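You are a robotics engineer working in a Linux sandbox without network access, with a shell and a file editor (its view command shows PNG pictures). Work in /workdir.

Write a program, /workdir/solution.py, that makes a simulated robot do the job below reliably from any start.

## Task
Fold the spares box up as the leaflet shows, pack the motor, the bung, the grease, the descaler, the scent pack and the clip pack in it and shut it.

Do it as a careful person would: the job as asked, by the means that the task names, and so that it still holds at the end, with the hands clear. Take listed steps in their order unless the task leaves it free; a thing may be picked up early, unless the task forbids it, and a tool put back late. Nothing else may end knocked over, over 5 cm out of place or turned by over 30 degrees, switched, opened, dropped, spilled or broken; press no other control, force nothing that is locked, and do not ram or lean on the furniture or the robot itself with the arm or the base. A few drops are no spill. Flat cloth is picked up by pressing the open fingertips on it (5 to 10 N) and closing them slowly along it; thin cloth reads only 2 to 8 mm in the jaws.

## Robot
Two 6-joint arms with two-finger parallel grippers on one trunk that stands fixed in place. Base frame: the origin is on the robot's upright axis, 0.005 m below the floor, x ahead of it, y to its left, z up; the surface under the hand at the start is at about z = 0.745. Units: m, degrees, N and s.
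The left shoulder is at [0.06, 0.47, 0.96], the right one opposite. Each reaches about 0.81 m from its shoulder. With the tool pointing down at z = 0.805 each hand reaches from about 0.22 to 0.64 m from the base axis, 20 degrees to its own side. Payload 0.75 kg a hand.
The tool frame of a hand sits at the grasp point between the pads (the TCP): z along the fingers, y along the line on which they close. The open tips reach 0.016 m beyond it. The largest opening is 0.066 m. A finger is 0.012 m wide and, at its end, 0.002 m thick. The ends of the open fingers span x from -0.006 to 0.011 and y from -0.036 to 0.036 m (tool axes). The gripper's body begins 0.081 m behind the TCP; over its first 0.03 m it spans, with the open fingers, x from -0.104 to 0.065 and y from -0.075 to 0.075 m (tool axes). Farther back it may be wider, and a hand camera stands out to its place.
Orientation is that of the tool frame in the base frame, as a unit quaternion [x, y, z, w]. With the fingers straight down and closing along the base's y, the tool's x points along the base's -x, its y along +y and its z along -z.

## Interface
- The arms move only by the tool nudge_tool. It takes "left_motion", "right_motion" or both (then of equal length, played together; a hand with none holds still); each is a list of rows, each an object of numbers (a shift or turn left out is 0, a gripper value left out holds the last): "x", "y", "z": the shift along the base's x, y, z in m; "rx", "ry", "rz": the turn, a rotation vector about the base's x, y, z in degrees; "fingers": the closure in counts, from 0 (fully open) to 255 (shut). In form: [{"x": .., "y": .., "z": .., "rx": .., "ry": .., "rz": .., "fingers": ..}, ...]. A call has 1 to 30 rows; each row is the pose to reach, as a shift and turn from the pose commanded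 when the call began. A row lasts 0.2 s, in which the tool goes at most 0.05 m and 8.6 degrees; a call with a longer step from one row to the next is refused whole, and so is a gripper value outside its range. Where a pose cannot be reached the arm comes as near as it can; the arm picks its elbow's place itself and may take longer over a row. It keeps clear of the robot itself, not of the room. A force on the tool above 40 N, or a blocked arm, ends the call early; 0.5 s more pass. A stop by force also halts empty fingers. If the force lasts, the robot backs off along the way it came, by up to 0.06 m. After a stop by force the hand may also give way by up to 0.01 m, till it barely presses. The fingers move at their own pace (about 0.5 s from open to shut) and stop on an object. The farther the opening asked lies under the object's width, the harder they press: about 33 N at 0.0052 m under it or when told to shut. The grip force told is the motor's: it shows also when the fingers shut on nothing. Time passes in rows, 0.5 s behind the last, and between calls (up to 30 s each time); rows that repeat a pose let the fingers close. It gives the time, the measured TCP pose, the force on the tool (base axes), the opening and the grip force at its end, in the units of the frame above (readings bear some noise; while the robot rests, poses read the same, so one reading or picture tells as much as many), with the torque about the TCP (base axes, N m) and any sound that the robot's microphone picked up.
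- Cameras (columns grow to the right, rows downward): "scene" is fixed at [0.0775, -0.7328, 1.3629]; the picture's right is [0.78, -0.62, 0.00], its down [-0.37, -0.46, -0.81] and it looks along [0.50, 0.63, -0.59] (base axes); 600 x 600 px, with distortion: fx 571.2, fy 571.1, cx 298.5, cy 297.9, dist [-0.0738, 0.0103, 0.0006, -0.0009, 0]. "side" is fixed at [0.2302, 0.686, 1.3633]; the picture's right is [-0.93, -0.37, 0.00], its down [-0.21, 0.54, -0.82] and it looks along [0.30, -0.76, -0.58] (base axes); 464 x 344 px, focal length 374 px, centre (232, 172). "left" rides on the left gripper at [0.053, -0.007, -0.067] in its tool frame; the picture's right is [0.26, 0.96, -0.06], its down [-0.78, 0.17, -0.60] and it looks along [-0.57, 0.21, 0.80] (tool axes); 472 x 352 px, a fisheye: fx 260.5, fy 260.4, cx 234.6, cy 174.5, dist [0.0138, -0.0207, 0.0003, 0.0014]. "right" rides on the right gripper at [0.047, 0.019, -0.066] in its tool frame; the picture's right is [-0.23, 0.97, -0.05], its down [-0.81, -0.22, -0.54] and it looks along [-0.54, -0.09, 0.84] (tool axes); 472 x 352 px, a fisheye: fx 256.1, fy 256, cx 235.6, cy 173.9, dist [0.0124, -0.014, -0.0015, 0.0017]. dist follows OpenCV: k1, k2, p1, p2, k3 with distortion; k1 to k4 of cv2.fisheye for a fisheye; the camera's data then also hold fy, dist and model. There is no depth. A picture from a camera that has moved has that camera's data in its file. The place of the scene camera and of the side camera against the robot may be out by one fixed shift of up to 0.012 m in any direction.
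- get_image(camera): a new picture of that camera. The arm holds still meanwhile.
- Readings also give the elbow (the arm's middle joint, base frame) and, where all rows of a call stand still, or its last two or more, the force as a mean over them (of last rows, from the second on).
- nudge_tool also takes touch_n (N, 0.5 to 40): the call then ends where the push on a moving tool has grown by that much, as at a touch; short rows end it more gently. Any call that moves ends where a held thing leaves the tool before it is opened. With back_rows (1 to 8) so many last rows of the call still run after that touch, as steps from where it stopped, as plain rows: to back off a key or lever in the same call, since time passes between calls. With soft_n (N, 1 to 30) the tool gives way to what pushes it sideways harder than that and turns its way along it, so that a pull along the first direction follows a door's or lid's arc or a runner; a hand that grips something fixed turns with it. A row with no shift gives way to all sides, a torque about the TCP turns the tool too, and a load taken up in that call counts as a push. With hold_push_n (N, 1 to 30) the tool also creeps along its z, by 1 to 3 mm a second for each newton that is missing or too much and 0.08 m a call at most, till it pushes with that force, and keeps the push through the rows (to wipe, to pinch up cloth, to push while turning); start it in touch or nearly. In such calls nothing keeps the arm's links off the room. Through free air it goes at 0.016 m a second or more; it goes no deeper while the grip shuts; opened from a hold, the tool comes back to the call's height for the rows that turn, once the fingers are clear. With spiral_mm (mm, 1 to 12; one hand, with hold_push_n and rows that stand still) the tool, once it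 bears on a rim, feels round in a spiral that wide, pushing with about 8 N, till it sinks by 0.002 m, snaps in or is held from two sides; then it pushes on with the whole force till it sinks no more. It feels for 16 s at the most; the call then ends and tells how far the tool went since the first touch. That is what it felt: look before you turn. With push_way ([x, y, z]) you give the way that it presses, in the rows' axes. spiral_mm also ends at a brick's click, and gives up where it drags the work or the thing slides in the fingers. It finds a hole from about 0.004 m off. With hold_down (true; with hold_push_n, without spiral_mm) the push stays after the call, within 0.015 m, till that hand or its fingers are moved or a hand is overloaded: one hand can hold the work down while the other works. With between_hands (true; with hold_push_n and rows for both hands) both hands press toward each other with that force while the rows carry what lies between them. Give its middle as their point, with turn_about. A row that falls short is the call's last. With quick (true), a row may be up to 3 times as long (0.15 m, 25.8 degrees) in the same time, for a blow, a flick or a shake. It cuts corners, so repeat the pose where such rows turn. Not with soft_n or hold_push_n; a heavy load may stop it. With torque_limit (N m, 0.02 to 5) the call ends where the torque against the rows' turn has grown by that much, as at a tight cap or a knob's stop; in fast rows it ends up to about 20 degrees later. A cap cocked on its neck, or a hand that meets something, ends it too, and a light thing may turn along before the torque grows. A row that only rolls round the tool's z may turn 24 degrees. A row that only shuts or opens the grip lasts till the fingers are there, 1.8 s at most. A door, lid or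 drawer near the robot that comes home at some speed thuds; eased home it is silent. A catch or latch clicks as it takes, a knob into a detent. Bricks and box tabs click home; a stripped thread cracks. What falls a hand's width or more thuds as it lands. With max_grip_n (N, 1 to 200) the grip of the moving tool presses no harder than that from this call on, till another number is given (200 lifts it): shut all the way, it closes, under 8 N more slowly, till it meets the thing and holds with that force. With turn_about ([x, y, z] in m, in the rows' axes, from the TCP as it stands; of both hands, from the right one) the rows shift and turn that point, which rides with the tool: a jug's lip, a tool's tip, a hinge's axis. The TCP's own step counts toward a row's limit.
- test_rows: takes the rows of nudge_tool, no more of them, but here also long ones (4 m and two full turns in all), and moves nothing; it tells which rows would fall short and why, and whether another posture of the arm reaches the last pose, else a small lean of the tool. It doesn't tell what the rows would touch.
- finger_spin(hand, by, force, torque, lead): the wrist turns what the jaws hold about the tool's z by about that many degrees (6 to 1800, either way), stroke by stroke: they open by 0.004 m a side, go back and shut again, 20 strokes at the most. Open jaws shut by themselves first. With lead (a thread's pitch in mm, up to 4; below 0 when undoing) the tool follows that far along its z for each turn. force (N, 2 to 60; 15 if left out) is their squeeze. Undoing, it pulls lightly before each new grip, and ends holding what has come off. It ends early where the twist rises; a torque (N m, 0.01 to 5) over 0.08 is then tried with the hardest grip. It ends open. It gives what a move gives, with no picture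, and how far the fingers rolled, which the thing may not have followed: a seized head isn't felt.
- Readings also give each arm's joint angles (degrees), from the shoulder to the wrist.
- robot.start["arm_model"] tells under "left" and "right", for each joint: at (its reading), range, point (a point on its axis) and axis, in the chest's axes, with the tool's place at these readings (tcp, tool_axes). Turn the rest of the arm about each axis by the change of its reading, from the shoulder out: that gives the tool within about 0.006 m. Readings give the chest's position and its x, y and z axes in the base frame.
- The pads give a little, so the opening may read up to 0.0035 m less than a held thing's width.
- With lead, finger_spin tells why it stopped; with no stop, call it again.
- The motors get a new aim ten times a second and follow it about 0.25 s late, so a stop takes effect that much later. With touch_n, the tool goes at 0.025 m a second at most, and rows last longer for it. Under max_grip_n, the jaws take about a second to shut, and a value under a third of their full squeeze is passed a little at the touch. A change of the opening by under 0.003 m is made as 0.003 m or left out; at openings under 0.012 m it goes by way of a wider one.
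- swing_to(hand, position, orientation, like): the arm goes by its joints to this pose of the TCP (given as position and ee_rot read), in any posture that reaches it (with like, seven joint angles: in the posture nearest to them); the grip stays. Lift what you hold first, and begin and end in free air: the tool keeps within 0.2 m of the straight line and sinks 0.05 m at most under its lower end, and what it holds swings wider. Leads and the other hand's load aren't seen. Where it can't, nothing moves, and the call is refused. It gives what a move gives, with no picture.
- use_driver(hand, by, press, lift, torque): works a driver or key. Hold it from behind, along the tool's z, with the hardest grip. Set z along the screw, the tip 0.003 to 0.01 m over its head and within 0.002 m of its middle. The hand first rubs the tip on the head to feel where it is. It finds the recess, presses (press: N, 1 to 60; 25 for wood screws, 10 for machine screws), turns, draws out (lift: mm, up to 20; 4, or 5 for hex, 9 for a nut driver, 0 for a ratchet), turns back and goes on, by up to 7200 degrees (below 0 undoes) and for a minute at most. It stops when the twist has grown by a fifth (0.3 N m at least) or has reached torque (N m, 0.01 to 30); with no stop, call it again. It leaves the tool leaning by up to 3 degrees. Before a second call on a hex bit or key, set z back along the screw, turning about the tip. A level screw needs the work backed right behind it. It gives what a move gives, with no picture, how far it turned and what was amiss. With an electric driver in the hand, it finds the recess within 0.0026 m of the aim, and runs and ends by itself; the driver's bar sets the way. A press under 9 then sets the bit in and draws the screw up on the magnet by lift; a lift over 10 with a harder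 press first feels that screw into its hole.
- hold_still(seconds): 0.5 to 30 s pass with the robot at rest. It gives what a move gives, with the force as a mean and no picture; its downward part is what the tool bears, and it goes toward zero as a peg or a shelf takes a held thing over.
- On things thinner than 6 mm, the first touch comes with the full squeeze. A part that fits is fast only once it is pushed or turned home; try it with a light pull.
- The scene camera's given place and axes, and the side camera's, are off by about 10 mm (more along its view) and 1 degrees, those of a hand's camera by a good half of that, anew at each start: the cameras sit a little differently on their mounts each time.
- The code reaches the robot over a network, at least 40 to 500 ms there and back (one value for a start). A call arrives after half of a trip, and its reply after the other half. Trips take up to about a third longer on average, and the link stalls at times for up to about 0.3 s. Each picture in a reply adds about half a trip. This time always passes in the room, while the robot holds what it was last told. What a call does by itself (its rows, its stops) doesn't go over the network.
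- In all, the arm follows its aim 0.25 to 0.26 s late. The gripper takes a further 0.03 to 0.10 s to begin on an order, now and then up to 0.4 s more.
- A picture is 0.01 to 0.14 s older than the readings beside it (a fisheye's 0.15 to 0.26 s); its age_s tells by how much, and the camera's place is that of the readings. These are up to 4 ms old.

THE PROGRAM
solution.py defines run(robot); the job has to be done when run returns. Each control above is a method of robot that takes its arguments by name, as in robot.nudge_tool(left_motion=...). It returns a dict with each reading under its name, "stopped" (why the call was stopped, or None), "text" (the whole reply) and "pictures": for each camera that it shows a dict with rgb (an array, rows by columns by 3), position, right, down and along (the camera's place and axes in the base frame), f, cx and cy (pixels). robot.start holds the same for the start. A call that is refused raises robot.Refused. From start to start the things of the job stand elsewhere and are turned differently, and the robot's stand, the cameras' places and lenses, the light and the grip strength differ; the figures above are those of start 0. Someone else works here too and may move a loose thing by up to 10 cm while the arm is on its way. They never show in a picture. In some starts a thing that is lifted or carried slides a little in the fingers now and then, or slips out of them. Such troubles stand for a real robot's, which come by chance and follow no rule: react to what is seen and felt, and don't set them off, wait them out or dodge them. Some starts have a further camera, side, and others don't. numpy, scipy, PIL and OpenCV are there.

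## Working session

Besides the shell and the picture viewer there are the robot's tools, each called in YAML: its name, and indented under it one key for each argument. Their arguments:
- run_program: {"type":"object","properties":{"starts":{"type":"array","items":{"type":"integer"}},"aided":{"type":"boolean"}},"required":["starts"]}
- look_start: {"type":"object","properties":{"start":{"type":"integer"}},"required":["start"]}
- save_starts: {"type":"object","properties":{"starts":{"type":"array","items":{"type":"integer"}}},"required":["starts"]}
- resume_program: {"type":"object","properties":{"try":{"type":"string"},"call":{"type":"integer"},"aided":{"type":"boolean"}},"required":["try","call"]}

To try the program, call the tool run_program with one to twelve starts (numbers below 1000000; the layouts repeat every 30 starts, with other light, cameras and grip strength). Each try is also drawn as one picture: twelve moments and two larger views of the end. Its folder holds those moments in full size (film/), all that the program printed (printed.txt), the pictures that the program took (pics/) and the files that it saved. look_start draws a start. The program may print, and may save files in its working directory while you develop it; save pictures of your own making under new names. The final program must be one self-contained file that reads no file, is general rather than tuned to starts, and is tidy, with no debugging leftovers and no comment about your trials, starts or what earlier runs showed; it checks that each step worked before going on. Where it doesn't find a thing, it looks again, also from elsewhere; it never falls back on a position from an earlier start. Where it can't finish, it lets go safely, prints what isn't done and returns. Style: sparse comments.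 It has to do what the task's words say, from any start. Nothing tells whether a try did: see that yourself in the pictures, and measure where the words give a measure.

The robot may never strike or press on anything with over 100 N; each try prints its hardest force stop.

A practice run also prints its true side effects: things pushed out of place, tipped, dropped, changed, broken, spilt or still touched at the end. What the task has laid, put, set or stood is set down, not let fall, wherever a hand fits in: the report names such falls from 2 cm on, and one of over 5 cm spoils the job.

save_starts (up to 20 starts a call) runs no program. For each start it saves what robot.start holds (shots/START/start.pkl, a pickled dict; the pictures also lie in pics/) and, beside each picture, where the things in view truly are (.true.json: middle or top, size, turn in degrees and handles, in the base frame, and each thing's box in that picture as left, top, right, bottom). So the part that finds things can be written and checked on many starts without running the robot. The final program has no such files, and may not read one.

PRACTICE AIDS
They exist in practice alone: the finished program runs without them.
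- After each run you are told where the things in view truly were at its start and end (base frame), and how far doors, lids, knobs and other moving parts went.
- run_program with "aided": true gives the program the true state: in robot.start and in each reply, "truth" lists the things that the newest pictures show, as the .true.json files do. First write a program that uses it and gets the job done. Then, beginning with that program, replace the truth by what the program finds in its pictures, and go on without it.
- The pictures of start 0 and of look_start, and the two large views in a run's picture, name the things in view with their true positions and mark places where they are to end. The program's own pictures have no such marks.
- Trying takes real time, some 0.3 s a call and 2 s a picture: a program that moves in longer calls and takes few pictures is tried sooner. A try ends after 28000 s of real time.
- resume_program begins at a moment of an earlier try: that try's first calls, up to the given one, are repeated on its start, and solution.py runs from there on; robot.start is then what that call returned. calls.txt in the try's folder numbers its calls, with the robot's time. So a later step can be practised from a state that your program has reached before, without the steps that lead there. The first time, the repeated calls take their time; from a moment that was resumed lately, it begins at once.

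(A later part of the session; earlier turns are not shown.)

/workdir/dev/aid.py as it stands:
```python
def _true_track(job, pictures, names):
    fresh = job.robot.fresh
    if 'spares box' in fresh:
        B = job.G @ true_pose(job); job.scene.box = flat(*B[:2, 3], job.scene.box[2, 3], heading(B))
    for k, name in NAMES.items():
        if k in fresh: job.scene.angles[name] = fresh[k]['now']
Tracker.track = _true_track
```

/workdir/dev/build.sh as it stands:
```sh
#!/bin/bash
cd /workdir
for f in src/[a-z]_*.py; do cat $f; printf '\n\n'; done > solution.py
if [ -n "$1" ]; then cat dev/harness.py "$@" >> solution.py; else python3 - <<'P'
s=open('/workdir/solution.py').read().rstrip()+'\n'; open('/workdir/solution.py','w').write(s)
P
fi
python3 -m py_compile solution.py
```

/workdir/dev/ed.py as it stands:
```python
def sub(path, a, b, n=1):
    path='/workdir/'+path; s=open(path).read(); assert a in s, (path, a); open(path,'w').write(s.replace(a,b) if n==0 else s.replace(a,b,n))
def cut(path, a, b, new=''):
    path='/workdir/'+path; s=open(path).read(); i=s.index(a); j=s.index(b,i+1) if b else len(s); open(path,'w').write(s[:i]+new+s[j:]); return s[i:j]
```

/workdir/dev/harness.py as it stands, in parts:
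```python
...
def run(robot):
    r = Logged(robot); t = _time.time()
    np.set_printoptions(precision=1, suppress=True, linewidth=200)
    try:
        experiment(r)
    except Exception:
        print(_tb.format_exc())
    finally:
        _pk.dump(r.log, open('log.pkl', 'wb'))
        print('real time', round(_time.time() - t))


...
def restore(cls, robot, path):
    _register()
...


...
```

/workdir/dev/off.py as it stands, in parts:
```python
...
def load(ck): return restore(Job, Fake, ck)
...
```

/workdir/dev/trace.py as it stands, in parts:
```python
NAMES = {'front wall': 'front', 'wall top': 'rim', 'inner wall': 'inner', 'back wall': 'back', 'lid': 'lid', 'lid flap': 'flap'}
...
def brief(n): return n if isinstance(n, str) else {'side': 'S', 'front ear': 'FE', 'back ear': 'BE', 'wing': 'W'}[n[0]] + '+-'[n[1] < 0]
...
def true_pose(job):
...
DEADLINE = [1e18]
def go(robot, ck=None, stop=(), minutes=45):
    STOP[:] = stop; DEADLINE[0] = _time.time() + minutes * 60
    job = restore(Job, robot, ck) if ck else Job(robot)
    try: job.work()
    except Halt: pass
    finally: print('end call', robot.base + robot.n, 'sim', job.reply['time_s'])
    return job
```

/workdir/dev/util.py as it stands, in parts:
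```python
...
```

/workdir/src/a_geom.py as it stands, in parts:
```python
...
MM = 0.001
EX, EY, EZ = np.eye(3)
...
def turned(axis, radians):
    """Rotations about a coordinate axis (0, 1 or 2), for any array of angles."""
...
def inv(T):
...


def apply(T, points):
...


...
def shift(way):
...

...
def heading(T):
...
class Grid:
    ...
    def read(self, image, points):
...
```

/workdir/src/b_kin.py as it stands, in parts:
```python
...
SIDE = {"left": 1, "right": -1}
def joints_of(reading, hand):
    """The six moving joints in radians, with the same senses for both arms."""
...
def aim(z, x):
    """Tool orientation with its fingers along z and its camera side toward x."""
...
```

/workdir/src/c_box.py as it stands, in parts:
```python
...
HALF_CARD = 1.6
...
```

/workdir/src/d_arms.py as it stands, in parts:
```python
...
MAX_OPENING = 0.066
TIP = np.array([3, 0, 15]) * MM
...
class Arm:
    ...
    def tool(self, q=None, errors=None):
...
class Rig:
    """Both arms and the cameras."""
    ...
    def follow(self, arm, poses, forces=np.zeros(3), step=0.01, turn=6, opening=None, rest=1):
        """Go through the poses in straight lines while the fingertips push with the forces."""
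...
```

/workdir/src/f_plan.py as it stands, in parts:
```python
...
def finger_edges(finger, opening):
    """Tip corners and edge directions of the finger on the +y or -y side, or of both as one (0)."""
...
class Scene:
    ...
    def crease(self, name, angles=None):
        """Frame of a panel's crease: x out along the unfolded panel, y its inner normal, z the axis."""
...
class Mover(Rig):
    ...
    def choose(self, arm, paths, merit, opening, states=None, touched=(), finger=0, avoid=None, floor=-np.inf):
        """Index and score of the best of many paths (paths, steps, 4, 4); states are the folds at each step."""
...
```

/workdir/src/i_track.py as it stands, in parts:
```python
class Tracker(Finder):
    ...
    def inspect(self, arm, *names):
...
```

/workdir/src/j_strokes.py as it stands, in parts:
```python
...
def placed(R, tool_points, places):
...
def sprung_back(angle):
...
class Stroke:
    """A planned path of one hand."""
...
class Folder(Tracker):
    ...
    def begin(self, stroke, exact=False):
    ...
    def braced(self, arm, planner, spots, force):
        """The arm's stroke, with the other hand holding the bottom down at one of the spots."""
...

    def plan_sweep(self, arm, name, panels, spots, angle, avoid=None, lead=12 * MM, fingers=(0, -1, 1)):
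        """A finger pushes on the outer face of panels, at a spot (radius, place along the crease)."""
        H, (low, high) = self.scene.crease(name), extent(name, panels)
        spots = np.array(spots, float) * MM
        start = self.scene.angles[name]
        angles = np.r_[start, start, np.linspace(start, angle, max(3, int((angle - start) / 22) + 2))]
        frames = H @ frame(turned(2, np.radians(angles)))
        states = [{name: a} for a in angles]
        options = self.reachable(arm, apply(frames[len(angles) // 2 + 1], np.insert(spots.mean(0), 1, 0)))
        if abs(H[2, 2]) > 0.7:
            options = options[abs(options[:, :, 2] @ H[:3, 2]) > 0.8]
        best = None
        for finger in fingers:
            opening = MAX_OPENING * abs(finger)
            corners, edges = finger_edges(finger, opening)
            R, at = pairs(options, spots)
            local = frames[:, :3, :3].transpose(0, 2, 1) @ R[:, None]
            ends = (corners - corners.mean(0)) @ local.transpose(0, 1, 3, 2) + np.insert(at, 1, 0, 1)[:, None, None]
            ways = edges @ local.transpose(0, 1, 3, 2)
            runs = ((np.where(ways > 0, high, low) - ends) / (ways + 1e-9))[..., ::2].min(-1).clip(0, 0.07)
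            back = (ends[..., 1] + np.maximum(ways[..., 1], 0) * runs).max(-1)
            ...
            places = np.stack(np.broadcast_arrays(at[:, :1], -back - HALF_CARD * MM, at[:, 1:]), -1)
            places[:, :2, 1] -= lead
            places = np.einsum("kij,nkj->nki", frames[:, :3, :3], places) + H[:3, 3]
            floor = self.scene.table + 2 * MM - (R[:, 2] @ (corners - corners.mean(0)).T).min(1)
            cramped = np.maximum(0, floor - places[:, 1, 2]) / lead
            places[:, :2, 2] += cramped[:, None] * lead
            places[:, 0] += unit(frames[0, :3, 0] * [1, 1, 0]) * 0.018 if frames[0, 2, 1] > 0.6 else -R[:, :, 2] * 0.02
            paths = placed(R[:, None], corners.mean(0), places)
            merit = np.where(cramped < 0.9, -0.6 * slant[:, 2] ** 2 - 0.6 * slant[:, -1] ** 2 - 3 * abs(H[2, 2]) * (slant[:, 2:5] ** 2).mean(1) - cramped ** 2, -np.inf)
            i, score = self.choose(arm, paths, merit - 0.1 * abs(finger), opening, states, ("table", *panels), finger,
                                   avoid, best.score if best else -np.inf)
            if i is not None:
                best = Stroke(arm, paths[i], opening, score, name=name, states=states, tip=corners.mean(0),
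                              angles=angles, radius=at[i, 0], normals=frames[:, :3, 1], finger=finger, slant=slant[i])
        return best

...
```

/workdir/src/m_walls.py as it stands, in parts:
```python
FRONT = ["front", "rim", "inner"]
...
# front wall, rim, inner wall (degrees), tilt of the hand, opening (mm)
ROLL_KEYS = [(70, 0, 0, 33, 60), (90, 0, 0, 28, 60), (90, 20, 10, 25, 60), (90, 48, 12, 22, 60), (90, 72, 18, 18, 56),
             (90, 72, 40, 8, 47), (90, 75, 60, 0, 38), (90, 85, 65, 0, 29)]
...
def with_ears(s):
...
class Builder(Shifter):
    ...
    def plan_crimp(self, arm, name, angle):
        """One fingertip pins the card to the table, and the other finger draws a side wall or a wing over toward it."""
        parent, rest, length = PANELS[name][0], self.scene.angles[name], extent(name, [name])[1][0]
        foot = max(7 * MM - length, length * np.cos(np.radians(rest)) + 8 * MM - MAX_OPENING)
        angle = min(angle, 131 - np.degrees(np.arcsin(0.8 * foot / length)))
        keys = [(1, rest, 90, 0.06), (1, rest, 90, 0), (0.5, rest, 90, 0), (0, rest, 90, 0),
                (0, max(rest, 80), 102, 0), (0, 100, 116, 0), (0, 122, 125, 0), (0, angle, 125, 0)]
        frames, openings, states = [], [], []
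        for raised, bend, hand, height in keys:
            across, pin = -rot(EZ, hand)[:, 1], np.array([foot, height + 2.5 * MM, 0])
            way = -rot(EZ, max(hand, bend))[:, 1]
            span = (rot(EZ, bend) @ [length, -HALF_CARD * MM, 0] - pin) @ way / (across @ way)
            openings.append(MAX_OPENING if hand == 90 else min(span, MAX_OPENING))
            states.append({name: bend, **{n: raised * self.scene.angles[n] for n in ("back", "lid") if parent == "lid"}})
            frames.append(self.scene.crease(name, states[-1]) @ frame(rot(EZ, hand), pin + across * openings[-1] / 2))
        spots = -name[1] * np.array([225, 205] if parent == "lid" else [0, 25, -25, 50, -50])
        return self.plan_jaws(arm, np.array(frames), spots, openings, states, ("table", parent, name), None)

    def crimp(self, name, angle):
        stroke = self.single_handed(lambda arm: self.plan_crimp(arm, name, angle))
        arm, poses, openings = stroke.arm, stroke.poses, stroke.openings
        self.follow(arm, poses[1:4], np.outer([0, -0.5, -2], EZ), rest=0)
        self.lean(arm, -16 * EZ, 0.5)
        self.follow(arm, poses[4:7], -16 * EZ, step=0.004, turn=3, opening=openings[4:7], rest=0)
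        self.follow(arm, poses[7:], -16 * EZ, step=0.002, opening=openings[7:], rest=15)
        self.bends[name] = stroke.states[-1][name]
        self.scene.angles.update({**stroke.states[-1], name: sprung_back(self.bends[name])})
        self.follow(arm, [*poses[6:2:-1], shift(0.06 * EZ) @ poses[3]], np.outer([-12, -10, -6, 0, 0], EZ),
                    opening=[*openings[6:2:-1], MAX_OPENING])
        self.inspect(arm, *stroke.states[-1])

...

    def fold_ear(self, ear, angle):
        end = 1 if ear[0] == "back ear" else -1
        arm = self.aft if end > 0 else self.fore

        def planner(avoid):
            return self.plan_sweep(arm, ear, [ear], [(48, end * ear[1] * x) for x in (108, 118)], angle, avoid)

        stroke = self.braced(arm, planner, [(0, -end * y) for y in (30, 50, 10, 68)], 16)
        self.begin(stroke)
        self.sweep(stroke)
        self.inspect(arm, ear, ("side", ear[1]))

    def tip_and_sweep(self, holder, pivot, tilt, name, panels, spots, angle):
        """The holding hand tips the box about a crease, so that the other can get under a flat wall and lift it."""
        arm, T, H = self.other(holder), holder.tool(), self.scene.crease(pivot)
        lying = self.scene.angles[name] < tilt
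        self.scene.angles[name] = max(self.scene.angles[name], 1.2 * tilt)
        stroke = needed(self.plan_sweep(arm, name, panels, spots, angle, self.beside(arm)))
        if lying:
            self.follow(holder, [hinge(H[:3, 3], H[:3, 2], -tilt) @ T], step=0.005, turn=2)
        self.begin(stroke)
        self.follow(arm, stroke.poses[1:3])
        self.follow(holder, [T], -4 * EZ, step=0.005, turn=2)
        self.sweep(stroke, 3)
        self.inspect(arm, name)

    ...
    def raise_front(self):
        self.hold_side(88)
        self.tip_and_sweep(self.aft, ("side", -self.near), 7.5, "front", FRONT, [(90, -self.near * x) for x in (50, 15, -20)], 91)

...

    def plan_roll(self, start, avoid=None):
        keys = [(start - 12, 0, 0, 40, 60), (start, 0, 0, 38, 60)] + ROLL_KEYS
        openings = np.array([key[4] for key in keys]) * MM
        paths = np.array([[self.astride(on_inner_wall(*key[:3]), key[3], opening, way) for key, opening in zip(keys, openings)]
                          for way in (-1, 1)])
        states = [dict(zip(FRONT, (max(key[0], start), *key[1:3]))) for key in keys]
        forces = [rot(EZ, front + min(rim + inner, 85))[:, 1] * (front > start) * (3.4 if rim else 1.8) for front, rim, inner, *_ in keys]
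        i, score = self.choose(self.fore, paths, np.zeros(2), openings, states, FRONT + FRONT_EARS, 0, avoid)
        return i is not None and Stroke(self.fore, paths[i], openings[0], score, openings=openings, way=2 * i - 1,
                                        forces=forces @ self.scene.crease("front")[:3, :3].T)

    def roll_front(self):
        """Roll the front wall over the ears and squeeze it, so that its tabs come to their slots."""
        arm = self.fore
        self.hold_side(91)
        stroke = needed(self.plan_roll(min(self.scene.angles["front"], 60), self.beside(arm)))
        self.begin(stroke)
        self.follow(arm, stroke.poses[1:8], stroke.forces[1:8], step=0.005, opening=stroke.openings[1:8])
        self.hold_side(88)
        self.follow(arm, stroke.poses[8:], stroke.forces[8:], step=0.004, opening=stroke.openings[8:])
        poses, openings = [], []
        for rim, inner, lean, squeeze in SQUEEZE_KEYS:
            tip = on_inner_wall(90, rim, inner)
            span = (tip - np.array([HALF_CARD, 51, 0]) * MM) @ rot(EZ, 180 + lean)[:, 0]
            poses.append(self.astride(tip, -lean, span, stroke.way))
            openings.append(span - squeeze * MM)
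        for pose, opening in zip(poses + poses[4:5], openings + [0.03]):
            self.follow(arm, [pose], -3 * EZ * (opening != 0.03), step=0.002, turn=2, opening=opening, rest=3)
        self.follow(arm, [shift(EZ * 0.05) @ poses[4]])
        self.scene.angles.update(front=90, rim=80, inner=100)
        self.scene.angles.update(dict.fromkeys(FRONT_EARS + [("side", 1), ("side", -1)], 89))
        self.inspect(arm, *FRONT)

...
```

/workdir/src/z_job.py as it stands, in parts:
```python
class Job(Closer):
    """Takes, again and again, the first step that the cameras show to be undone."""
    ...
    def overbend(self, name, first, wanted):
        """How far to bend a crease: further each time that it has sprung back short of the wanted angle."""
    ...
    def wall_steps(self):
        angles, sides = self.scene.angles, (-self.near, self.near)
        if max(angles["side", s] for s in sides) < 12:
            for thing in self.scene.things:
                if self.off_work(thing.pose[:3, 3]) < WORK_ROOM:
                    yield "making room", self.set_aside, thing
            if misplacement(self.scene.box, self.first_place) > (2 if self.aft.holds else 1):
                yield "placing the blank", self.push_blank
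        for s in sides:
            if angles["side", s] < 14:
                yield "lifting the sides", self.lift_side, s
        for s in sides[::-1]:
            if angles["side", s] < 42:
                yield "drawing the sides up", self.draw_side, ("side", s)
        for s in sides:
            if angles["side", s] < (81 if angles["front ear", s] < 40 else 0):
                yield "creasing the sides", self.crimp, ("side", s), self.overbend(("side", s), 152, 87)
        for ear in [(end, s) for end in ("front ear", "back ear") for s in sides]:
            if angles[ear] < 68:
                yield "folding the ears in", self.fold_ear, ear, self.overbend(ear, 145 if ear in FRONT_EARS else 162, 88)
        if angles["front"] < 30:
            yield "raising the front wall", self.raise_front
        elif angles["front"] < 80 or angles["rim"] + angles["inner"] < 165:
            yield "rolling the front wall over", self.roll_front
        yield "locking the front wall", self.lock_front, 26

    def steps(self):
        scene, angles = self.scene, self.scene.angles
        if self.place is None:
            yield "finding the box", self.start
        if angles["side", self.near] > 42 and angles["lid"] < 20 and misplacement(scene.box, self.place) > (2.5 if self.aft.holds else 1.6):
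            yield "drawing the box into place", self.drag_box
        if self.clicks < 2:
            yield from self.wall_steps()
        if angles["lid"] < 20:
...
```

View /workdir/tmp/b.png

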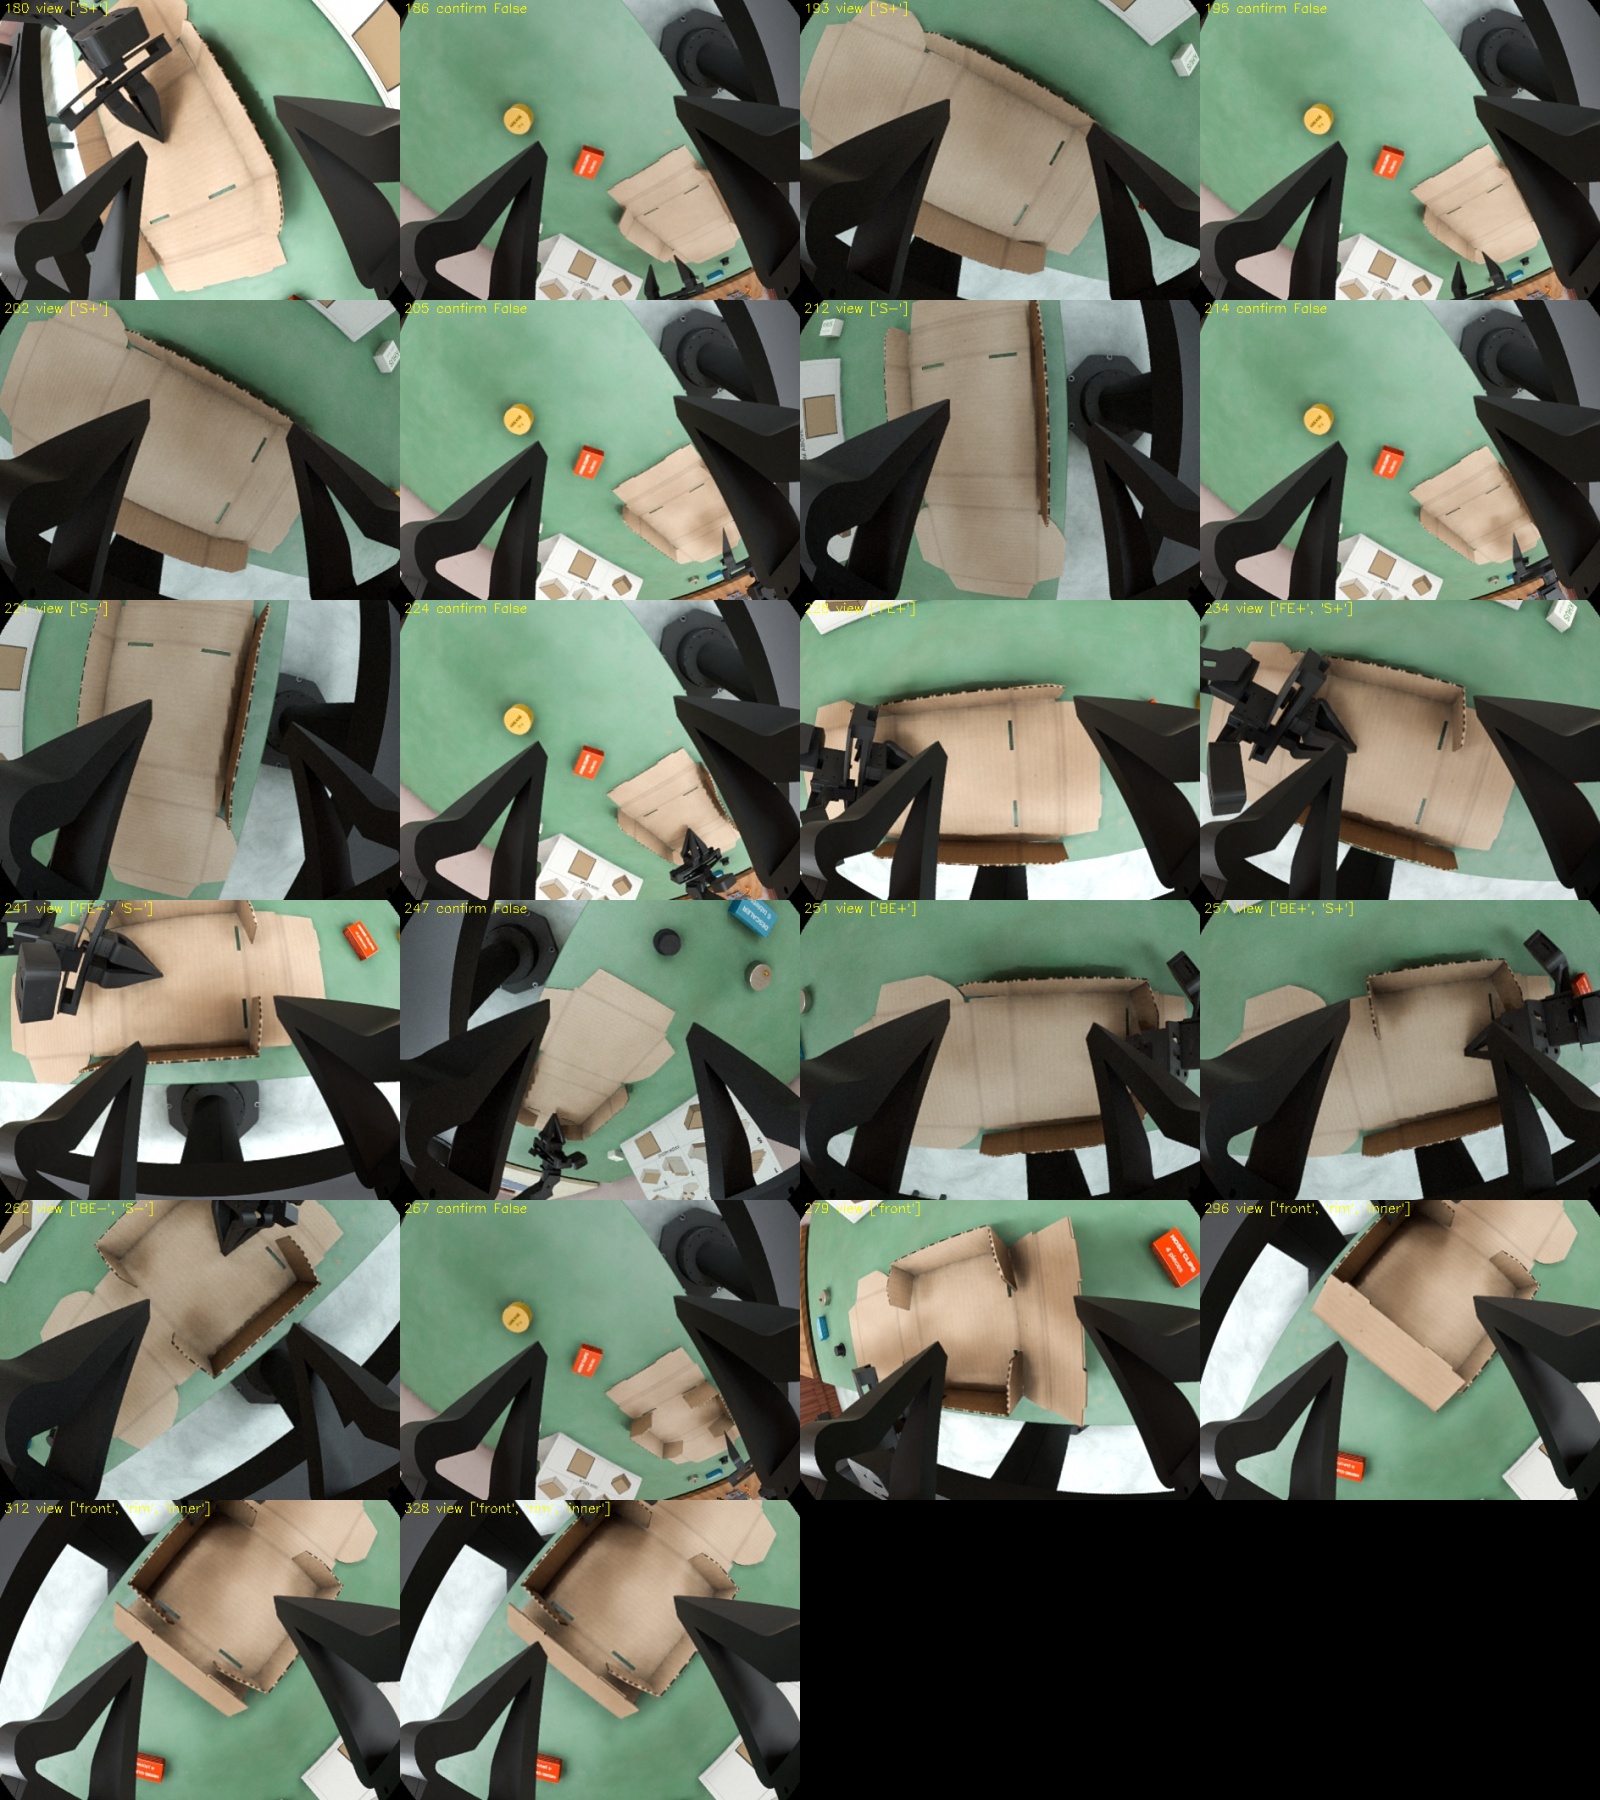

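```bash
cd /workdir && cat > tmp/p.py <<'E'
exec(open('/workdir/dev/ed.py').read())
cut('src/m_walls.py','    def fold_ear','    def tip_and_sweep','''    def plan_ear(self, arm, ear, angle, avoid):
        """One finger turns an ear in, while the other backs the side wall from outside."""
        H, start = self.scene.crease(ear), self.scene.angles[ear]
        angles, up = np.r_[start, start, np.linspace(start, angle, 9)], np.sign(H[2, 2]) * EZ
        turns, states = turned(2, np.radians(angles)), [{ear: a} for a in angles]
        best = None
        for lean, finger in ((a, f) for a in np.radians(range(5, 46, 5)) for f in (-1, 1)):
            way = -np.sin(lean) * EX - np.cos(lean) * up
            R = aim(way, finger * np.cross(EY, way))
            corners, edges = finger_edges(finger, 0)
            corners, edges = (corners - TIP) @ R.T, edges @ R.T
            outline = np.vstack([corners, corners + edges * 20 * MM / (edges @ up)[:, None]])
            back = (turns[:, :, 1] @ outline.T).max(1) + HALF_CARD * MM
            back[:2] += 9 * MM
            places = turns[:, :, 0] * 42 * MM - turns[:, :, 1] * back[:, None] + up * 121 * MM
            places[0] += up * 0.035
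            openings = np.maximum(places[:, 1] + HALF_CARD * MM, 13 * MM)
            poses = H @ placed(R, TIP, places - np.outer(openings / 2, EY))
            i, score = self.choose(arm, poses[None], -3 * (np.array([lean]) - 0.35) ** 2, openings, states, with_ears(ear[1]), 0,
                                   avoid, best.score if best else -np.inf)
            if i is not None:
                best = Stroke(arm, poses, openings[0], score, name=ear, states=states, angles=angles, openings=openings,
                              normals=turns[:, :, 1] @ H[:3, :3].T)
        return best

    def fold_ear(self, ear, angle):
        end = 1 if ear[0] == "back ear" else -1
        arm = self.aft if end > 0 else self.fore
        stroke = self.braced(arm, lambda avoid: self.plan_ear(arm, ear, angle, avoid), [(0, -end * y) for y in (30, 50, 10, 68)], 16)
        poses, openings = stroke.poses, stroke.openings
        self.begin(stroke, exact=True)
        self.follow(arm, poses[1:], stroke.normals[1:] * 0.5, step=0.005, opening=openings[1:], rest=8)
        self.bends[ear], self.scene.angles[ear] = angle, sprung_back(angle)
        last = max(2, int(np.searchsorted(stroke.angles, sprung_back(angle))) - 1)
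        back = [*range(len(poses) - 2, last - 1, -1)]
        self.follow(arm, [*poses[back], shift(EZ * 0.04) @ poses[last]], step=0.007, opening=openings[back + [last]])
        self.inspect(arm, ear, ("side", ear[1]))

''')
sub('src/m_walls.py','''(0, max(rest, 80), 102, 0), (0, 100, 116, 0), (0, 122, 125, 0)''','''(0, rest, 97, 0), (0, max(rest, 72), 110, 0), (0, 95, 122, 0), (0, 122, 125, 0)''')
sub('src/m_walls.py','''        self.lean(arm, -16 * EZ, 0.5)
        self.follow(arm, poses[4:7], -16 * EZ, step=0.004, turn=3, opening=openings[4:7], rest=0)
        self.follow(arm, poses[7:], -16 * EZ, step=0.002, opening=openings[7:], rest=15)''','''        self.lean(arm, -19 * EZ, 0.5)
        self.follow(arm, poses[4:8], -19 * EZ, step=0.004, turn=3, opening=openings[4:8], rest=0)
        self.follow(arm, poses[8:], -19 * EZ, step=0.002, opening=openings[8:], rest=15)''')
sub('src/m_walls.py','''[*poses[6:2:-1], shift(0.06 * EZ) @ poses[3]], np.outer([-12, -10, -6, 0, 0], EZ),
                    opening=[*openings[6:2:-1], MAX_OPENING])''','''[*poses[7:3:-1], shift(0.06 * EZ) @ poses[4]], np.outer([-12, -10, -6, 0, 0], EZ),
                    opening=[*openings[7:4:-1], MAX_OPENING, MAX_OPENING])''')
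sub('src/j_strokes.py','''        if abs(H[2, 2]) > 0.7:
            options = options[abs(options[:, :, 2] @ H[:3, 2]) > 0.8]
''','')
sub('src/j_strokes.py',' - 3 * abs(H[2, 2]) * (slant[:, 2:5] ** 2).mean(1)','')
sub('src/j_strokes.py','angle, avoid=None, lead=12 * MM, fingers=(0, -1, 1)):','angle, avoid, lead=12 * MM):')
sub('src/j_strokes.py','for finger in fingers:','for finger in (0, -1, 1):')
sub('src/z_job.py','''        for s in sides:
            if angles["side", s] < (81 if angles["front ear", s] < 40 else 0):
                yield "creasing the sides", self.crimp, ("side", s), self.overbend(("side", s), 152, 87)
''','''            if angles["side", s] < 82 and angles["front ear", s] < 40:
                yield "creasing the sides", self.crimp, ("side", s), 156
''')
sub('src/z_job.py','angles["side", self.near] > 42 and','angles["side", self.near] > 70 and')
# roll from a half rolled wall
cut('src/m_walls.py','    def plan_roll','        openings = np.array([key[4]','''    def plan_roll(self, start, avoid=None):
        rolled = [self.scene.angles[name] for name in FRONT[1:]]
        tilt = np.interp(sum(rolled), [key[1] + key[2] for key in ROLL_KEYS], [key[3] for key in ROLL_KEYS])
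        share = np.interp(sum(rolled), [0, 90], [0.23, 0.8])
        keys = [(front, *rolled, tilt + share * (90 - front), 60) for front in (start - 12, start, (start + 90) / 2, 90)]
        keys += [key for key in ROLL_KEYS[1:-2] if key[1] + key[2] > sum(rolled)] + ROLL_KEYS[-2:]
''')
sub('src/m_walls.py','ROLL_KEYS = [(70, 0, 0, 33, 60), ','ROLL_KEYS = [')
sub('src/m_walls.py','''stroke.poses[1:8], stroke.forces[1:8], step=0.005, opening=stroke.openings[1:8])''','''stroke.poses[1:-2], stroke.forces[1:-2], step=0.005, opening=stroke.openings[1:-2])''')
sub('src/m_walls.py','''stroke.poses[8:], stroke.forces[8:], step=0.004, opening=stroke.openings[8:])''','''stroke.poses[-2:], stroke.forces[-2:], step=0.004, opening=stroke.openings[-2:])''')
sub('src/m_walls.py','''        self.tip_and_sweep(self.aft, ("side", -self.near), 7.5, "front", FRONT, [(90, -self.near * x) for x in (50, 15, -20)], 91)''',
'''        panels, radius = (FRONT, 90) if self.scene.angles["rim"] + self.scene.angles["inner"] < 20 else (FRONT[:2], 42)
        self.tip_and_sweep(self.aft, ("side", -self.near), 7.5, "front", panels, [(radius, -self.near * x) for x in (50, 15, -20)], 91)''')
E
python3 tmp/p.py; cat >> dev/trace.py <<'E'
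WATCH = []
_send = Rig.send
def _watched_send(job, aims, openings=None, **o):
    _send(job, aims, openings, **o)
    st = [f.name for f in _tb.extract_stack()]
    if WATCH and any(w in st for w in WATCH) and 'travel' not in st and 'settle' not in st:
        job.robot.get_image(camera='scene'); out = []
        for k, name in NAMES.items():
            if k in job.robot.fresh and abs(job.robot.fresh[k]['now'] - SEEN.get(name, 0)) > 1:
                SEEN[name] = job.robot.fresh[k]['now']; out.append('%s=%.0f' % (brief(name), SEEN[name]))
        arm = next(iter(aims)); D = inv(job.scene.box) @ job.G @ true_pose(job)
        print('   ', job.robot.base + job.robot.n, arm.hand[0], st[-2], 'o%.0f g%.0f' % (arm.opening / MM, job.reply[arm.hand + '_gripper_force']), '[%.0f %.0f %.0f]' % (*D[:2, 3] / MM, heading(D)), *out)
SEEN = {}
Rig.send = _watched_send
E
(V=1 UNTIL="raising the back wall" python3 dev/dry.py 21:413,0,0 | tail -12 & UNTIL="raising the back wall" python3 dev/dry.py 2 7 17 > tmp/o.txt; wait; cat tmp/o.txt)
```

```text
draw_side(side,-1) L-1.0 (-112,50,-30) R-0.0 (0,0,-90) 0.5s
crimp(side,-1) L-0.6 (-135,45,126) 0.2s
draw_side(side,1) L-0.8 (-74,50,-15) R-0.8 (90,35,-180) 0.3s
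crimp(side,1) L-1.6 (-32,40,64) 0.1s
fold_ear(frontear,1) L-0.8 (-74,50,-15) R-0.2 (99,25,-170) 0.4s
fold_ear(frontear,-1 R-0.0 (75,16,-16) 0.2s
fold_ear(backear,1) R-0.9 (105,40,135) L-0.3 (-97,30,172) 0.5s
fold_ear(backear,-1) L-0.0 (-75,16,16) 0.2s
raise_front L-0.4 (-90,20,-180) R-0.8 (90,60,90) 0.5s
roll_front R-0.1 (-90,0,-90) 0.2s
lock_front26 R-0.3 (68,60,-90) 0.1s
| 4 s cpu, 510 s sim
== 2 x405/400 miss 6: push>3 R-2.0; | 5 s cpu, 551 s sim
== 7 x400/400 miss 7: | 6 s cpu, 640 s sim
== 17 x400/400 miss 10: push>5 L-1.6; | 6 s cpu, 619 s sim
```

```bash
cd /workdir && python3 - <<'E'
exec(open('/workdir/dev/ed.py').read())
sub('dev/trace.py',"    job = restore(Job, robot, ck) if ck else Job(robot)\n","""    if isinstance(ck, list):
        ck = min(ck, key=lambda c: sum(abs(a.q - joints_of(robot.start, h)).sum() for h, a in restore(Job, robot, c).arms.items()))
    job = restore(Job, robot, ck) if ck else Job(robot)
    prepare(job)
""")
sub('dev/trace.py',"minutes=45):","minutes=45, prepare=lambda job: None):")
sub('dev/harness.py',"print(_tb.format_exc())","print(''.join(l for l in _tb.format_exc().splitlines(True)[7:] if '^^' not in l and '~~' not in l))")
E
cat > dev/x.py <<'E'
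def experiment(robot):
    WATCH[:] = ['roll_front', 'lock_front']
    go(robot, ['055_start21/ck_221.pkl', '055_start7/ck_193.pkl'], minutes=14)
E
dev/build.sh dev/trace.py dev/aid.py dev/x.py
```

```text
(no output)
```

resume_program:
  try: "055_start21"
  call: 221
  aided: true

```text
start 21: the program ran to its end; ended at 762 s after 48 calls; force stops 1, the hardest at 48 N; side effects: spares left front ear is still touched; picture: runs/056_start21/film.png
truly, at the start (base frame, m): spares box middle [0.398, 0.012, 0.747], turned -2.0 degrees; motor middle [0.555, 0.48, 0.76], turned 17.0 degrees; spares box inside top [0.398, 0.013, 0.748], turned -2.0 degrees; bung middle [0.4, 0.423, 0.756], turned 64.0 degrees; grease middle [0.532, -0.232, 0.756], turned 166.0 degrees; descaler middle [0.581, 0.314, 0.757], turned 69.0 degrees; scent pack middle [0.711, -0.208, 0.758], turned 161.0 degrees; clip pack middle [0.424, -0.312, 0.754], turned -153.0 degrees; spares box wall top middle [0.392, -0.124, 0.747], turned to -0.0 degrees (shut 90.0, open 0.0); spares box front wall middle [0.393, -0.096, 0.747], turned to -0.0 degrees (shut 90.0, open 0.0); spares box left front ear middle [0.277, -0.091, 0.747], turned to -0.0 degrees (shut 90.0, open 0.0); spares box inner wall middle [0.391, -0.153, 0.747], turned to -0.0 degrees (shut 90.0, open 0.0); spares box left side middle [0.28, 0.016, 0.747], turned to -0.0 degrees (shut 90.0, open 0.0); spares box left back ear middle [0.285, 0.123, 0.747], turned to 0.0 degrees (shut 90.0, open 0.0); spares box left lid wing middle [0.299, 0.228, 0.747], turned to 0.0 degrees (shut 90.0, open 0.0); spares box right front ear middle [0.51, -0.1, 0.747], turned to -0.0 degrees (shut 90.0, open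 0.0)
truly, at the end (base frame, m): spares box middle [0.53, -0.068, 0.769], turned -79.0 degrees; motor middle [0.555, 0.48, 0.76], turned 17.0 degrees; spares box inside top [0.531, -0.068, 0.77], turned -79.0 degrees; bung middle [0.4, 0.423, 0.756], turned 64.0 degrees; grease middle [0.499, -0.392, 0.756], turned -179.0 degrees; descaler middle [0.473, 0.543, 0.757], turned -170.0 degrees; scent pack middle [0.711, -0.208, 0.758], turned 161.0 degrees; clip pack middle [0.472, -0.258, 0.754], turned -151.0 degrees; spares box left front ear middle [0.416, -0.01, 0.773], turned to -51.1 degrees (shut 90.0, open 0.0); spares box front wall middle [0.428, -0.088, 0.747], turned to 15.6 degrees (shut 90.0, open 0.0); spares box wall top middle [0.4, -0.093, 0.747], turned to 1.2 degrees (shut 90.0, open 0.0); spares box left side middle [0.514, -0.001, 0.779], turned to 154.4 degrees (shut 90.0, open 0.0); spares box inner wall middle [0.372, -0.099, 0.748], turned to 1.3 degrees (shut 90.0, open 0.0); spares box right front ear middle [0.456, -0.15, 0.774], turned to 79.0 degrees (shut 90.0, open 0.0); spares box right side middle [0.542, -0.162, 0.793], turned to 83.1 degrees (shut 90.0, open 0.0); spares box left back ear middle [0.597, 0.025, 0.825], turned to -54.1 degrees (shut 90.0, open 0.0)
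truly, parts that move: spares box wall top turns from 90 (shut) to 0 (open) degrees: -0 at the start, -0 to 3.2 on the way, 1.2 at the end; spares box front wall turns from 90 (shut) to 0 (open) degrees: -0 at the start, -8.1 to 16.4 on the way, 15.6 at the end; spares box left front ear turns from 90 (shut) to 0 (open) degrees: -0 at the start, -52.4 to 32.8 on the way, -51.1 at the end; spares box inner wall turns from 90 (shut) to 0 (open) degrees: -0 at the start, -0 to 1.4 on the way, 1.3 at the end; spares box left side turns from 90 (shut) to 0 (open) degrees: -0 at the start, -0 to 155.5 on the way, 154.4 at the end; spares box left back ear turns from 90 (shut) to 0 (open) degrees: 0 at the start, -55.7 to 0 on the way, -54.1 at the end; spares box left lid wing turns from 90 (shut) to 0 (open) degrees: 0 at the start, 0 to 0 on the way, 0 at the end; spares box right front ear turns from 90 (shut) to 0 (open) degrees: -0 at the start, -18.4 to 145.9 on the way, 79 at the end
#221 fold_ear FE+ 145 L-0.8 R-0.4 [413 6 -1] S-=86 FE-=-7 BE-=-10 S+=84 FE+=80 BE+=-5
#238 fold_ear FE- 145 R-0.0 [413 6 -1] FE-=80(-7)
folding the ears in: stopped in row 8 (left hand): the force on the tool passed its limit at 48 N (the readings are from after the stop); the commanded pose is now the measured one
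#249 fold_ear BE+ 162 R-0.9 [413 6 -1]
folding the ears in: the right arm did not get to its place
#254 fold_ear BE+ 162 R-0.9 [413 6 -1]
folding the ears in: the right arm did not get to its place
#257 fold_ear BE+ 162 R-0.9 [413 6 -1]
folding the ears in: the right arm did not get to its place
#260 fold_ear BE+ 162 R-0.9 [413 6 -1]
folding the ears in: the right arm did not get to its place
#263 fold_ear BE+ 162 R-0.9 [413 6 -1]
folding the ears in: the right arm did not get to its place
#266 fold_ear BE+ 162 R-0.9 [413 6 -1]
folding the ears in: the right arm did not get to its place
end call 269 sim 762.0
  File "solution.py", line 2448, in go
    try: job.work()
  File "solution.py", line 2290, in work
    raise Trouble("it did not work after several tries")
devstate.Trouble: it did not work after several tries

real time 143
```

resume_program:
  try: "055_start7"
  call: 193
  aided: true

```text
start 7: the program ran to its end; ended at 895 s after 129 calls; force stops 1, the hardest at 40 N; side effects: none; picture: runs/057_start7/film.png
truly, at the start (base frame, m): spares box middle [0.439, 0.125, 0.738], turned -160.0 degrees; motor middle [0.368, -0.149, 0.753], turned -162.0 degrees; spares box inside top [0.439, 0.124, 0.74], turned -160.0 degrees; bung middle [0.561, 0.364, 0.748], turned 156.0 degrees; grease middle [0.292, 0.389, 0.748], turned -93.0 degrees; descaler middle [0.625, -0.367, 0.747], turned -46.0 degrees; scent pack middle [0.382, -0.268, 0.749], turned -18.0 degrees; clip pack middle [0.537, 0.473, 0.745], turned 51.0 degrees; spares box front wall middle [0.402, 0.226, 0.738], turned to -0.0 degrees (shut 90.0, open 0.0); spares box wall top middle [0.393, 0.253, 0.738], turned to -0.0 degrees (shut 90.0, open 0.0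); spares box inner wall middle [0.383, 0.28, 0.738], turned to -0.0 degrees (shut 90.0, open 0.0); spares box right front ear middle [0.292, 0.187, 0.738], turned to -0.0 degrees (shut 90.0, open 0.0); spares box left front ear middle [0.513, 0.266, 0.738], turned to -0.0 degrees (shut 90.0, open 0.0); spares box right lid wing middle [0.41, -0.111, 0.738], turned to 0.0 degrees (shut 90.0, open 0.0); spares box right back ear middle [0.365, -0.015, 0.738], turned to 0.0 degrees (shut 90.0, open 0.0); spares box right side middle [0.328, 0.086, 0.738], turned to 0.0 degrees (shut 90.0, open 0.0)
truly, at the end (base frame, m): spares box middle [0.394, -0.004, 0.738], turned 180.0 degrees; motor middle [0.475, -0.433, 0.753], turned -158.0 degrees; spares box inside top [0.394, -0.006, 0.74], turned 180.0 degrees; bung middle [0.561, 0.364, 0.748], turned 156.0 degrees; grease middle [0.292, 0.389, 0.748], turned -93.0 degrees; descaler middle [0.625, -0.367, 0.747], turned -46.0 degrees; scent pack middle [0.475, -0.557, 0.749], turned -12.0 degrees; clip pack middle [0.537, 0.473, 0.745], turned 51.0 degrees; spares box right side middle [0.299, -0.004, 0.764], turned to 82.6 degrees (shut 90.0, open 0.0); spares box right back ear middle [0.296, -0.111, 0.763], turned to -6.2 degrees (shut 90.0, open 0.0); spares box back wall middle [0.394, -0.112, 0.738], turned to -0.0 degrees (shut 90.0, open 0.0); spares box left side middle [0.489, -0.005, 0.763], turned to 81.5 degrees (shut 90.0, open 0.0); spares box right front ear middle [0.298, 0.103, 0.763], turned to -3.3 degrees (shut 90.0, open 0.0); spares box left back ear middle [0.489, -0.111, 0.763], turned to 0.3 degrees (shut 90.0, open 0.0); spares box front wall middle [0.394, 0.103, 0.738], turned to -0.0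 degrees (shut 90.0, open 0.0); spares box left front ear middle [0.491, 0.103, 0.763], turned to -1.8 degrees (shut 90.0, open 0.0)
truly, parts that move: spares box front wall turns from 90 (shut) to 0 (open) degrees: -0 at the start, -4.8 to 0.1 on the way, -0 at the end; spares box wall top turns from 90 (shut) to 0 (open) degrees: -0 at the start, -0.1 to 3 on the way, 0.6 at the end; spares box inner wall turns from 90 (shut) to 0 (open) degrees: -0 at the start, -0 to 1.1 on the way, 1 at the end; spares box right front ear turns from 90 (shut) to 0 (open) degrees: -0 at the start, -22.4 to 27.1 on the way, -3.3 at the end; spares box left front ear turns from 90 (shut) to 0 (open) degrees: -0 at the start, -11.4 to 40 on the way, -1.8 at the end; spares box right lid wing turns from 90 (shut) to 0 (open) degrees: 0 at the start, 0 to 0 on the way, 0 at the end; spares box right back ear turns from 90 (shut) to 0 (open) degrees: 0 at the start, -22.2 to 0 on the way, -6.2 at the end; spares box right side turns from 90 (shut) to 0 (open) degrees: 0 at the start, 0 to 144.3 on the way, 82.6 at the end
#193 draw_side S+ L-0.1 [405 4 -177] S-=24 FE-=18 S+=50 FE+=12
#201 crimp S+ 156 L-0.5 [412 2 -177] S+=76 FE+=6
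#213 crimp S+ 156 L-0.6 [419 2 -178] S+=84 FE+=-3 BE+=-6
#222 draw_side S- R-0.8 L-1.0 [418 3 -177] S-=53
#240 crimp S- 156 L-1.2 [400 5 -175] S-=62 FE-=15
#255 crimp S- 156 L-0.7 [392 1 -173] S-=69
#264 drag_box  R-0.0 [404 2 -180]
#276 crimp S- 156 L-1.0 [391 -0 -178] FE-=9
#287 crimp S- 156 L-0.6 [384 -3 -177] S-=78
#296 crimp S- 156 L-0.5 [384 -3 -177]
creasing the sides: stopped in row 4 (left hand): the force on the tool passed its limit at 40 N (the readings are from after the stop); the commanded pose is now the measured one
#302 crimp S- 156 L-0.5 [375 1 -176] S-=82 FE-=-2
#311 drag_box  R-0.2 [397 1 -180]
end call 322 sim 894.5
  File "solution.py", line 2448, in go
    try: job.work()
  File "solution.py", line 2290, in work
    raise Trouble("it did not work after several tries")
devstate.Trouble: it did not work after several tries

real time 301
```

```bash
ls -ld --time-style=full-iso /workdir/runs/05[67]*/ck_* | awk '{print $7,$9}' | sort | awk 'NR%8==1'
```

```text
13:49:37.136744090 /workdir/runs/056_start21/ck_221.pkl
13:58:33.663791475 /workdir/runs/057_start7/ck_193.pkl
14:02:16.635800879 /workdir/runs/057_start7/ck_287.pkl
```

```bash
cd /workdir && cat > dev/tips.py <<'E'
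exec(open('/workdir/dev/off.py').read())
# tips.py RUN ck first last   (call numbers as printed)
run,ck,a,b=sys.argv[1],*map(int,sys.argv[2:5])
job=load(f'{run}/ck_{ck}.pkl'); log=_pk.load(open(f'runs/{run}/log.pkl','rb'))
base=min(int(f.split('_')[-1][:-4]) for f in glob.glob(f'runs/{run}/ck_*.pkl'))
for i in range(a,b+1):
    n,kw,r=log[i-base]
    if n!='nudge_tool': continue
    for h in SIDE:
        if h+'_motion' in kw or r.get('stopped'):
            arm=job.arms[h]; arm.read(r); T=inv(job.scene.box)@arm.tool()
            tips=[apply(T,[.003,s*arm.opening/2,.016])/MM for s in (-1,1)]
            print(i,'t%.0f'%r['time_s'],h[0],len(kw.get(h+'_motion',[])),*tips,'z',(T[:3,2]*100).round().astype(int),'o%.1f g%.1f'%(arm.opening/MM,r[h+'_gripper_force']),(arm.force@job.scene.box[:3,:3]).round().astype(int),(r.get('stopped') or '')[:60])
E
python3 dev/tips.py 056_start21 238 238 250; python3 dev/tips.py 057_start7 240 247 253;  python3 dev/tips.py 057_start7 255 258 262; python3 dev/tips.py 057_start7 201 206 211; cat dev/film.py
```

```text
239 t692 r 30 [-125.8 -113.6   59.9] [-139.  -113.5   58.8] z [  8  26 -96] o13.3 g0.0 [ 4  6 -3] 
240 t693 r 2 [-125.6 -113.4   60.1] [-138.8 -113.5   59.1] z [  8  26 -96] o13.3 g0.1 [ 3  4 -3] 
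241 t695 r 2 [-126.3 -114.8   61.3] [-139.5 -115.1   60.1] z [  8  26 -96] o13.3 g0.1 [ 2  6 -3] 
242 t696 r 2 [-126.7 -116.3   61. ] [-140.  -116.3   60.1] z [  7  26 -96] o13.3 g0.0 [ 3  6 -4] 
243 t698 r 2 [-124.5 -114.9   60.5] [-137.8 -114.7   59.5] z [  7  26 -96] o13.3 g0.0 [-3 -5  2] 
244 t705 r 30 [-50.3 -76.9  27.7] [-93.  -75.7  25. ] z [  7  24 -97] o42.8 g0.0 [ -8 -17   5] 
245 t708 r 13 [-56.7 -56.2  27.7] [-85.8 -55.2  25.6] z [  8  24 -97] o29.2 g0.1 [ -6 -18   5] 
246 t713 r 17 [ -57.1 -105.4   54.8] [ -94.1 -105.1   52.1] z [  7  24 -97] o37.1 g2.5 [  8   8 -21] 
247 t715 l 0 [17.1 19.5 36.1] [17.1 19.5 36.1] z [-21 -75 -62] o0.0 g0.0 [1 0 1] stopped in row 8 (left hand): the force on the tool passed i
247 t715 r 22 [-36.7 -92.9  79.9] [ -94.2 -123.1   69. ] z [ 13  10 -99] o65.9 g0.1 [2 2 1] stopped in row 8 (left hand): the force on the tool passed i
248 t717 l 1 [19.6 21.9 36.4] [19.6 21.9 36.4] z [-21 -75 -62] o0.0 g0.1 [-2  1  2] 
249 t718 l 2 [19.8 24.8 47.5] [19.8 24.8 47.5] z [-21 -75 -62] o0.0 g0.1 [ 8 -5 -5] 
250 t724 l 22 [-108.4  367.6  201.9] [-47.4 392.6 202.1] z [   0    0 -100] o65.9 g0.0 [ 5 -2  0] 
247 t673 l 9 [-64.9 -43.7   3.8] [-130.9  -43.     4.9] z [ -1  34 -94] o66.1 g0.1 [ 8 -7  3] 
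248 t675 l 4 [-65.3 -43.7   3.5] [-131.1  -43.     4.4] z [ -1  34 -94] o65.8 g0.1 [-2  2 18] 
249 t679 l 15 [-69.3 -52.5   4. ] [-90.2 -53.2  18.6] z [-55  31 -77] o25.5 g0.7 [-4  3 13] 
250 t684 l 22 [-71.5 -53.    6.7] [-81.5 -53.4  13.9] z [-56  31 -77] o12.3 g3.6 [ 3 -7 24] stopped in row 19 (left hand): the held thing left the tool;
250 t684 r 0 [ 67.1 395.6 215.4] [127.5 369.4 215.3] z [   0    1 -100] o65.8 g0.1 [-6 -2  0] stopped in row 19 (left hand): the held thing left the tool;
251 t685 l 4 [-71.8 -53.1   6.9] [-81.2 -53.4  13.6] z [-55  32 -77] o11.5 g2.3 [-3  4  7] 
251 t685 r 4 [ 67.4 395.7 214.9] [127.7 369.4 214.9] z [   0    1 -100] o65.8 g0.2 [-5 -1  0] 
252 t690 l 17 [-82.9 -43.4  88.6] [-148.1  -46.    98.7] z [-16  36 -92] o66.1 g0.1 [-1  1 -3] 
253 t694 l 18 [-72.9 -50.2 176.7] [-91.6  13.1 180.1] z [-47  -9 -88] o66.1 g0.1 [  8 -13  -2] 
258 t705 l 8 [-59.6 -45.1   2.8] [-125.7  -43.5    2.7] z [  1  26 -97] o66.1 g0.0 [-2 -1 12] 
259 t706 l 4 [-59.8 -45.2   2.7] [-125.8  -43.4    1.6] z [  2  26 -97] o66.1 g0.1 [ 7 -6 25] 
260 t710 l 15 [-66.5 -47.8   5.4] [-91.9 -48.3  22.9] z [-55  25 -79] o30.8 g0.1 [-6  4 14] 
261 t716 l 24 [-69.5 -48.8   6.6] [-82.9 -49.   16. ] z [-56  26 -79] o16.4 g4.3 [-8  5 14] 
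262 t720 l 16 [-61.3 -46.1  59.5] [-125.2  -45.7   67.3] z [-12  26 -96] o64.4 g0.1 [-1 -1 -4] 
207 t556 l 9 [ 66.6 -18.2   4.1] [132.4 -18.9   3.8] z [  0  43 -90] o65.8 g0.0 [ 2 -4  4] 
208 t557 l 4 [ 66.5 -18.2   3.7] [132.3 -19.5   3.2] z [  0  43 -90] o65.8 g0.0 [ 0 -1 17] 
209 t561 l 16 [ 66.9 -15.8   5.9] [ 85.6 -16.2  18.3] z [ 51  43 -75] o22.4 g0.0 [ 10 -12  28] 
210 t566 l 20 [ 66.9 -15.2   4.4] [ 78.1 -15.3  12.1] z [ 51  43 -75] o13.6 g4.5 [ 8 -9 26] 
211 t571 l 17 [ 67.4 -16.8  63.2] [133.  -17.4  71.2] z [ 11  43 -90] o66.1 g0.1 [ 0  1 -4] 
import sys,glob,cv2,numpy as np
run=sorted(glob.glob('/workdir/runs/'+sys.argv[1]+'*'))[-1]
fs=sorted(glob.glob(run+'/film/*.png')+glob.glob(run+'/film/*.jpg')); c=[int(x) for x in sys.argv[2].split(',')]
sl=slice(*[int(x) if x else None for x in sys.argv[3].split(':')]) if len(sys.argv)>3 else slice(None)
ims=[cv2.resize(cv2.imread(f)[c[1]:c[3],c[0]:c[2]],(300,300*(c[3]-c[1])//(c[2]-c[0])),interpolation=cv2.INTER_CUBIC) for f in fs[sl]]
while len(ims)%4: ims.append(ims[0]*0)
cv2.imwrite('/workdir/tmp/a.png',np.vstack([np.hstack(ims[i:i+4]) for i in range(0,len(ims),4)]))
```

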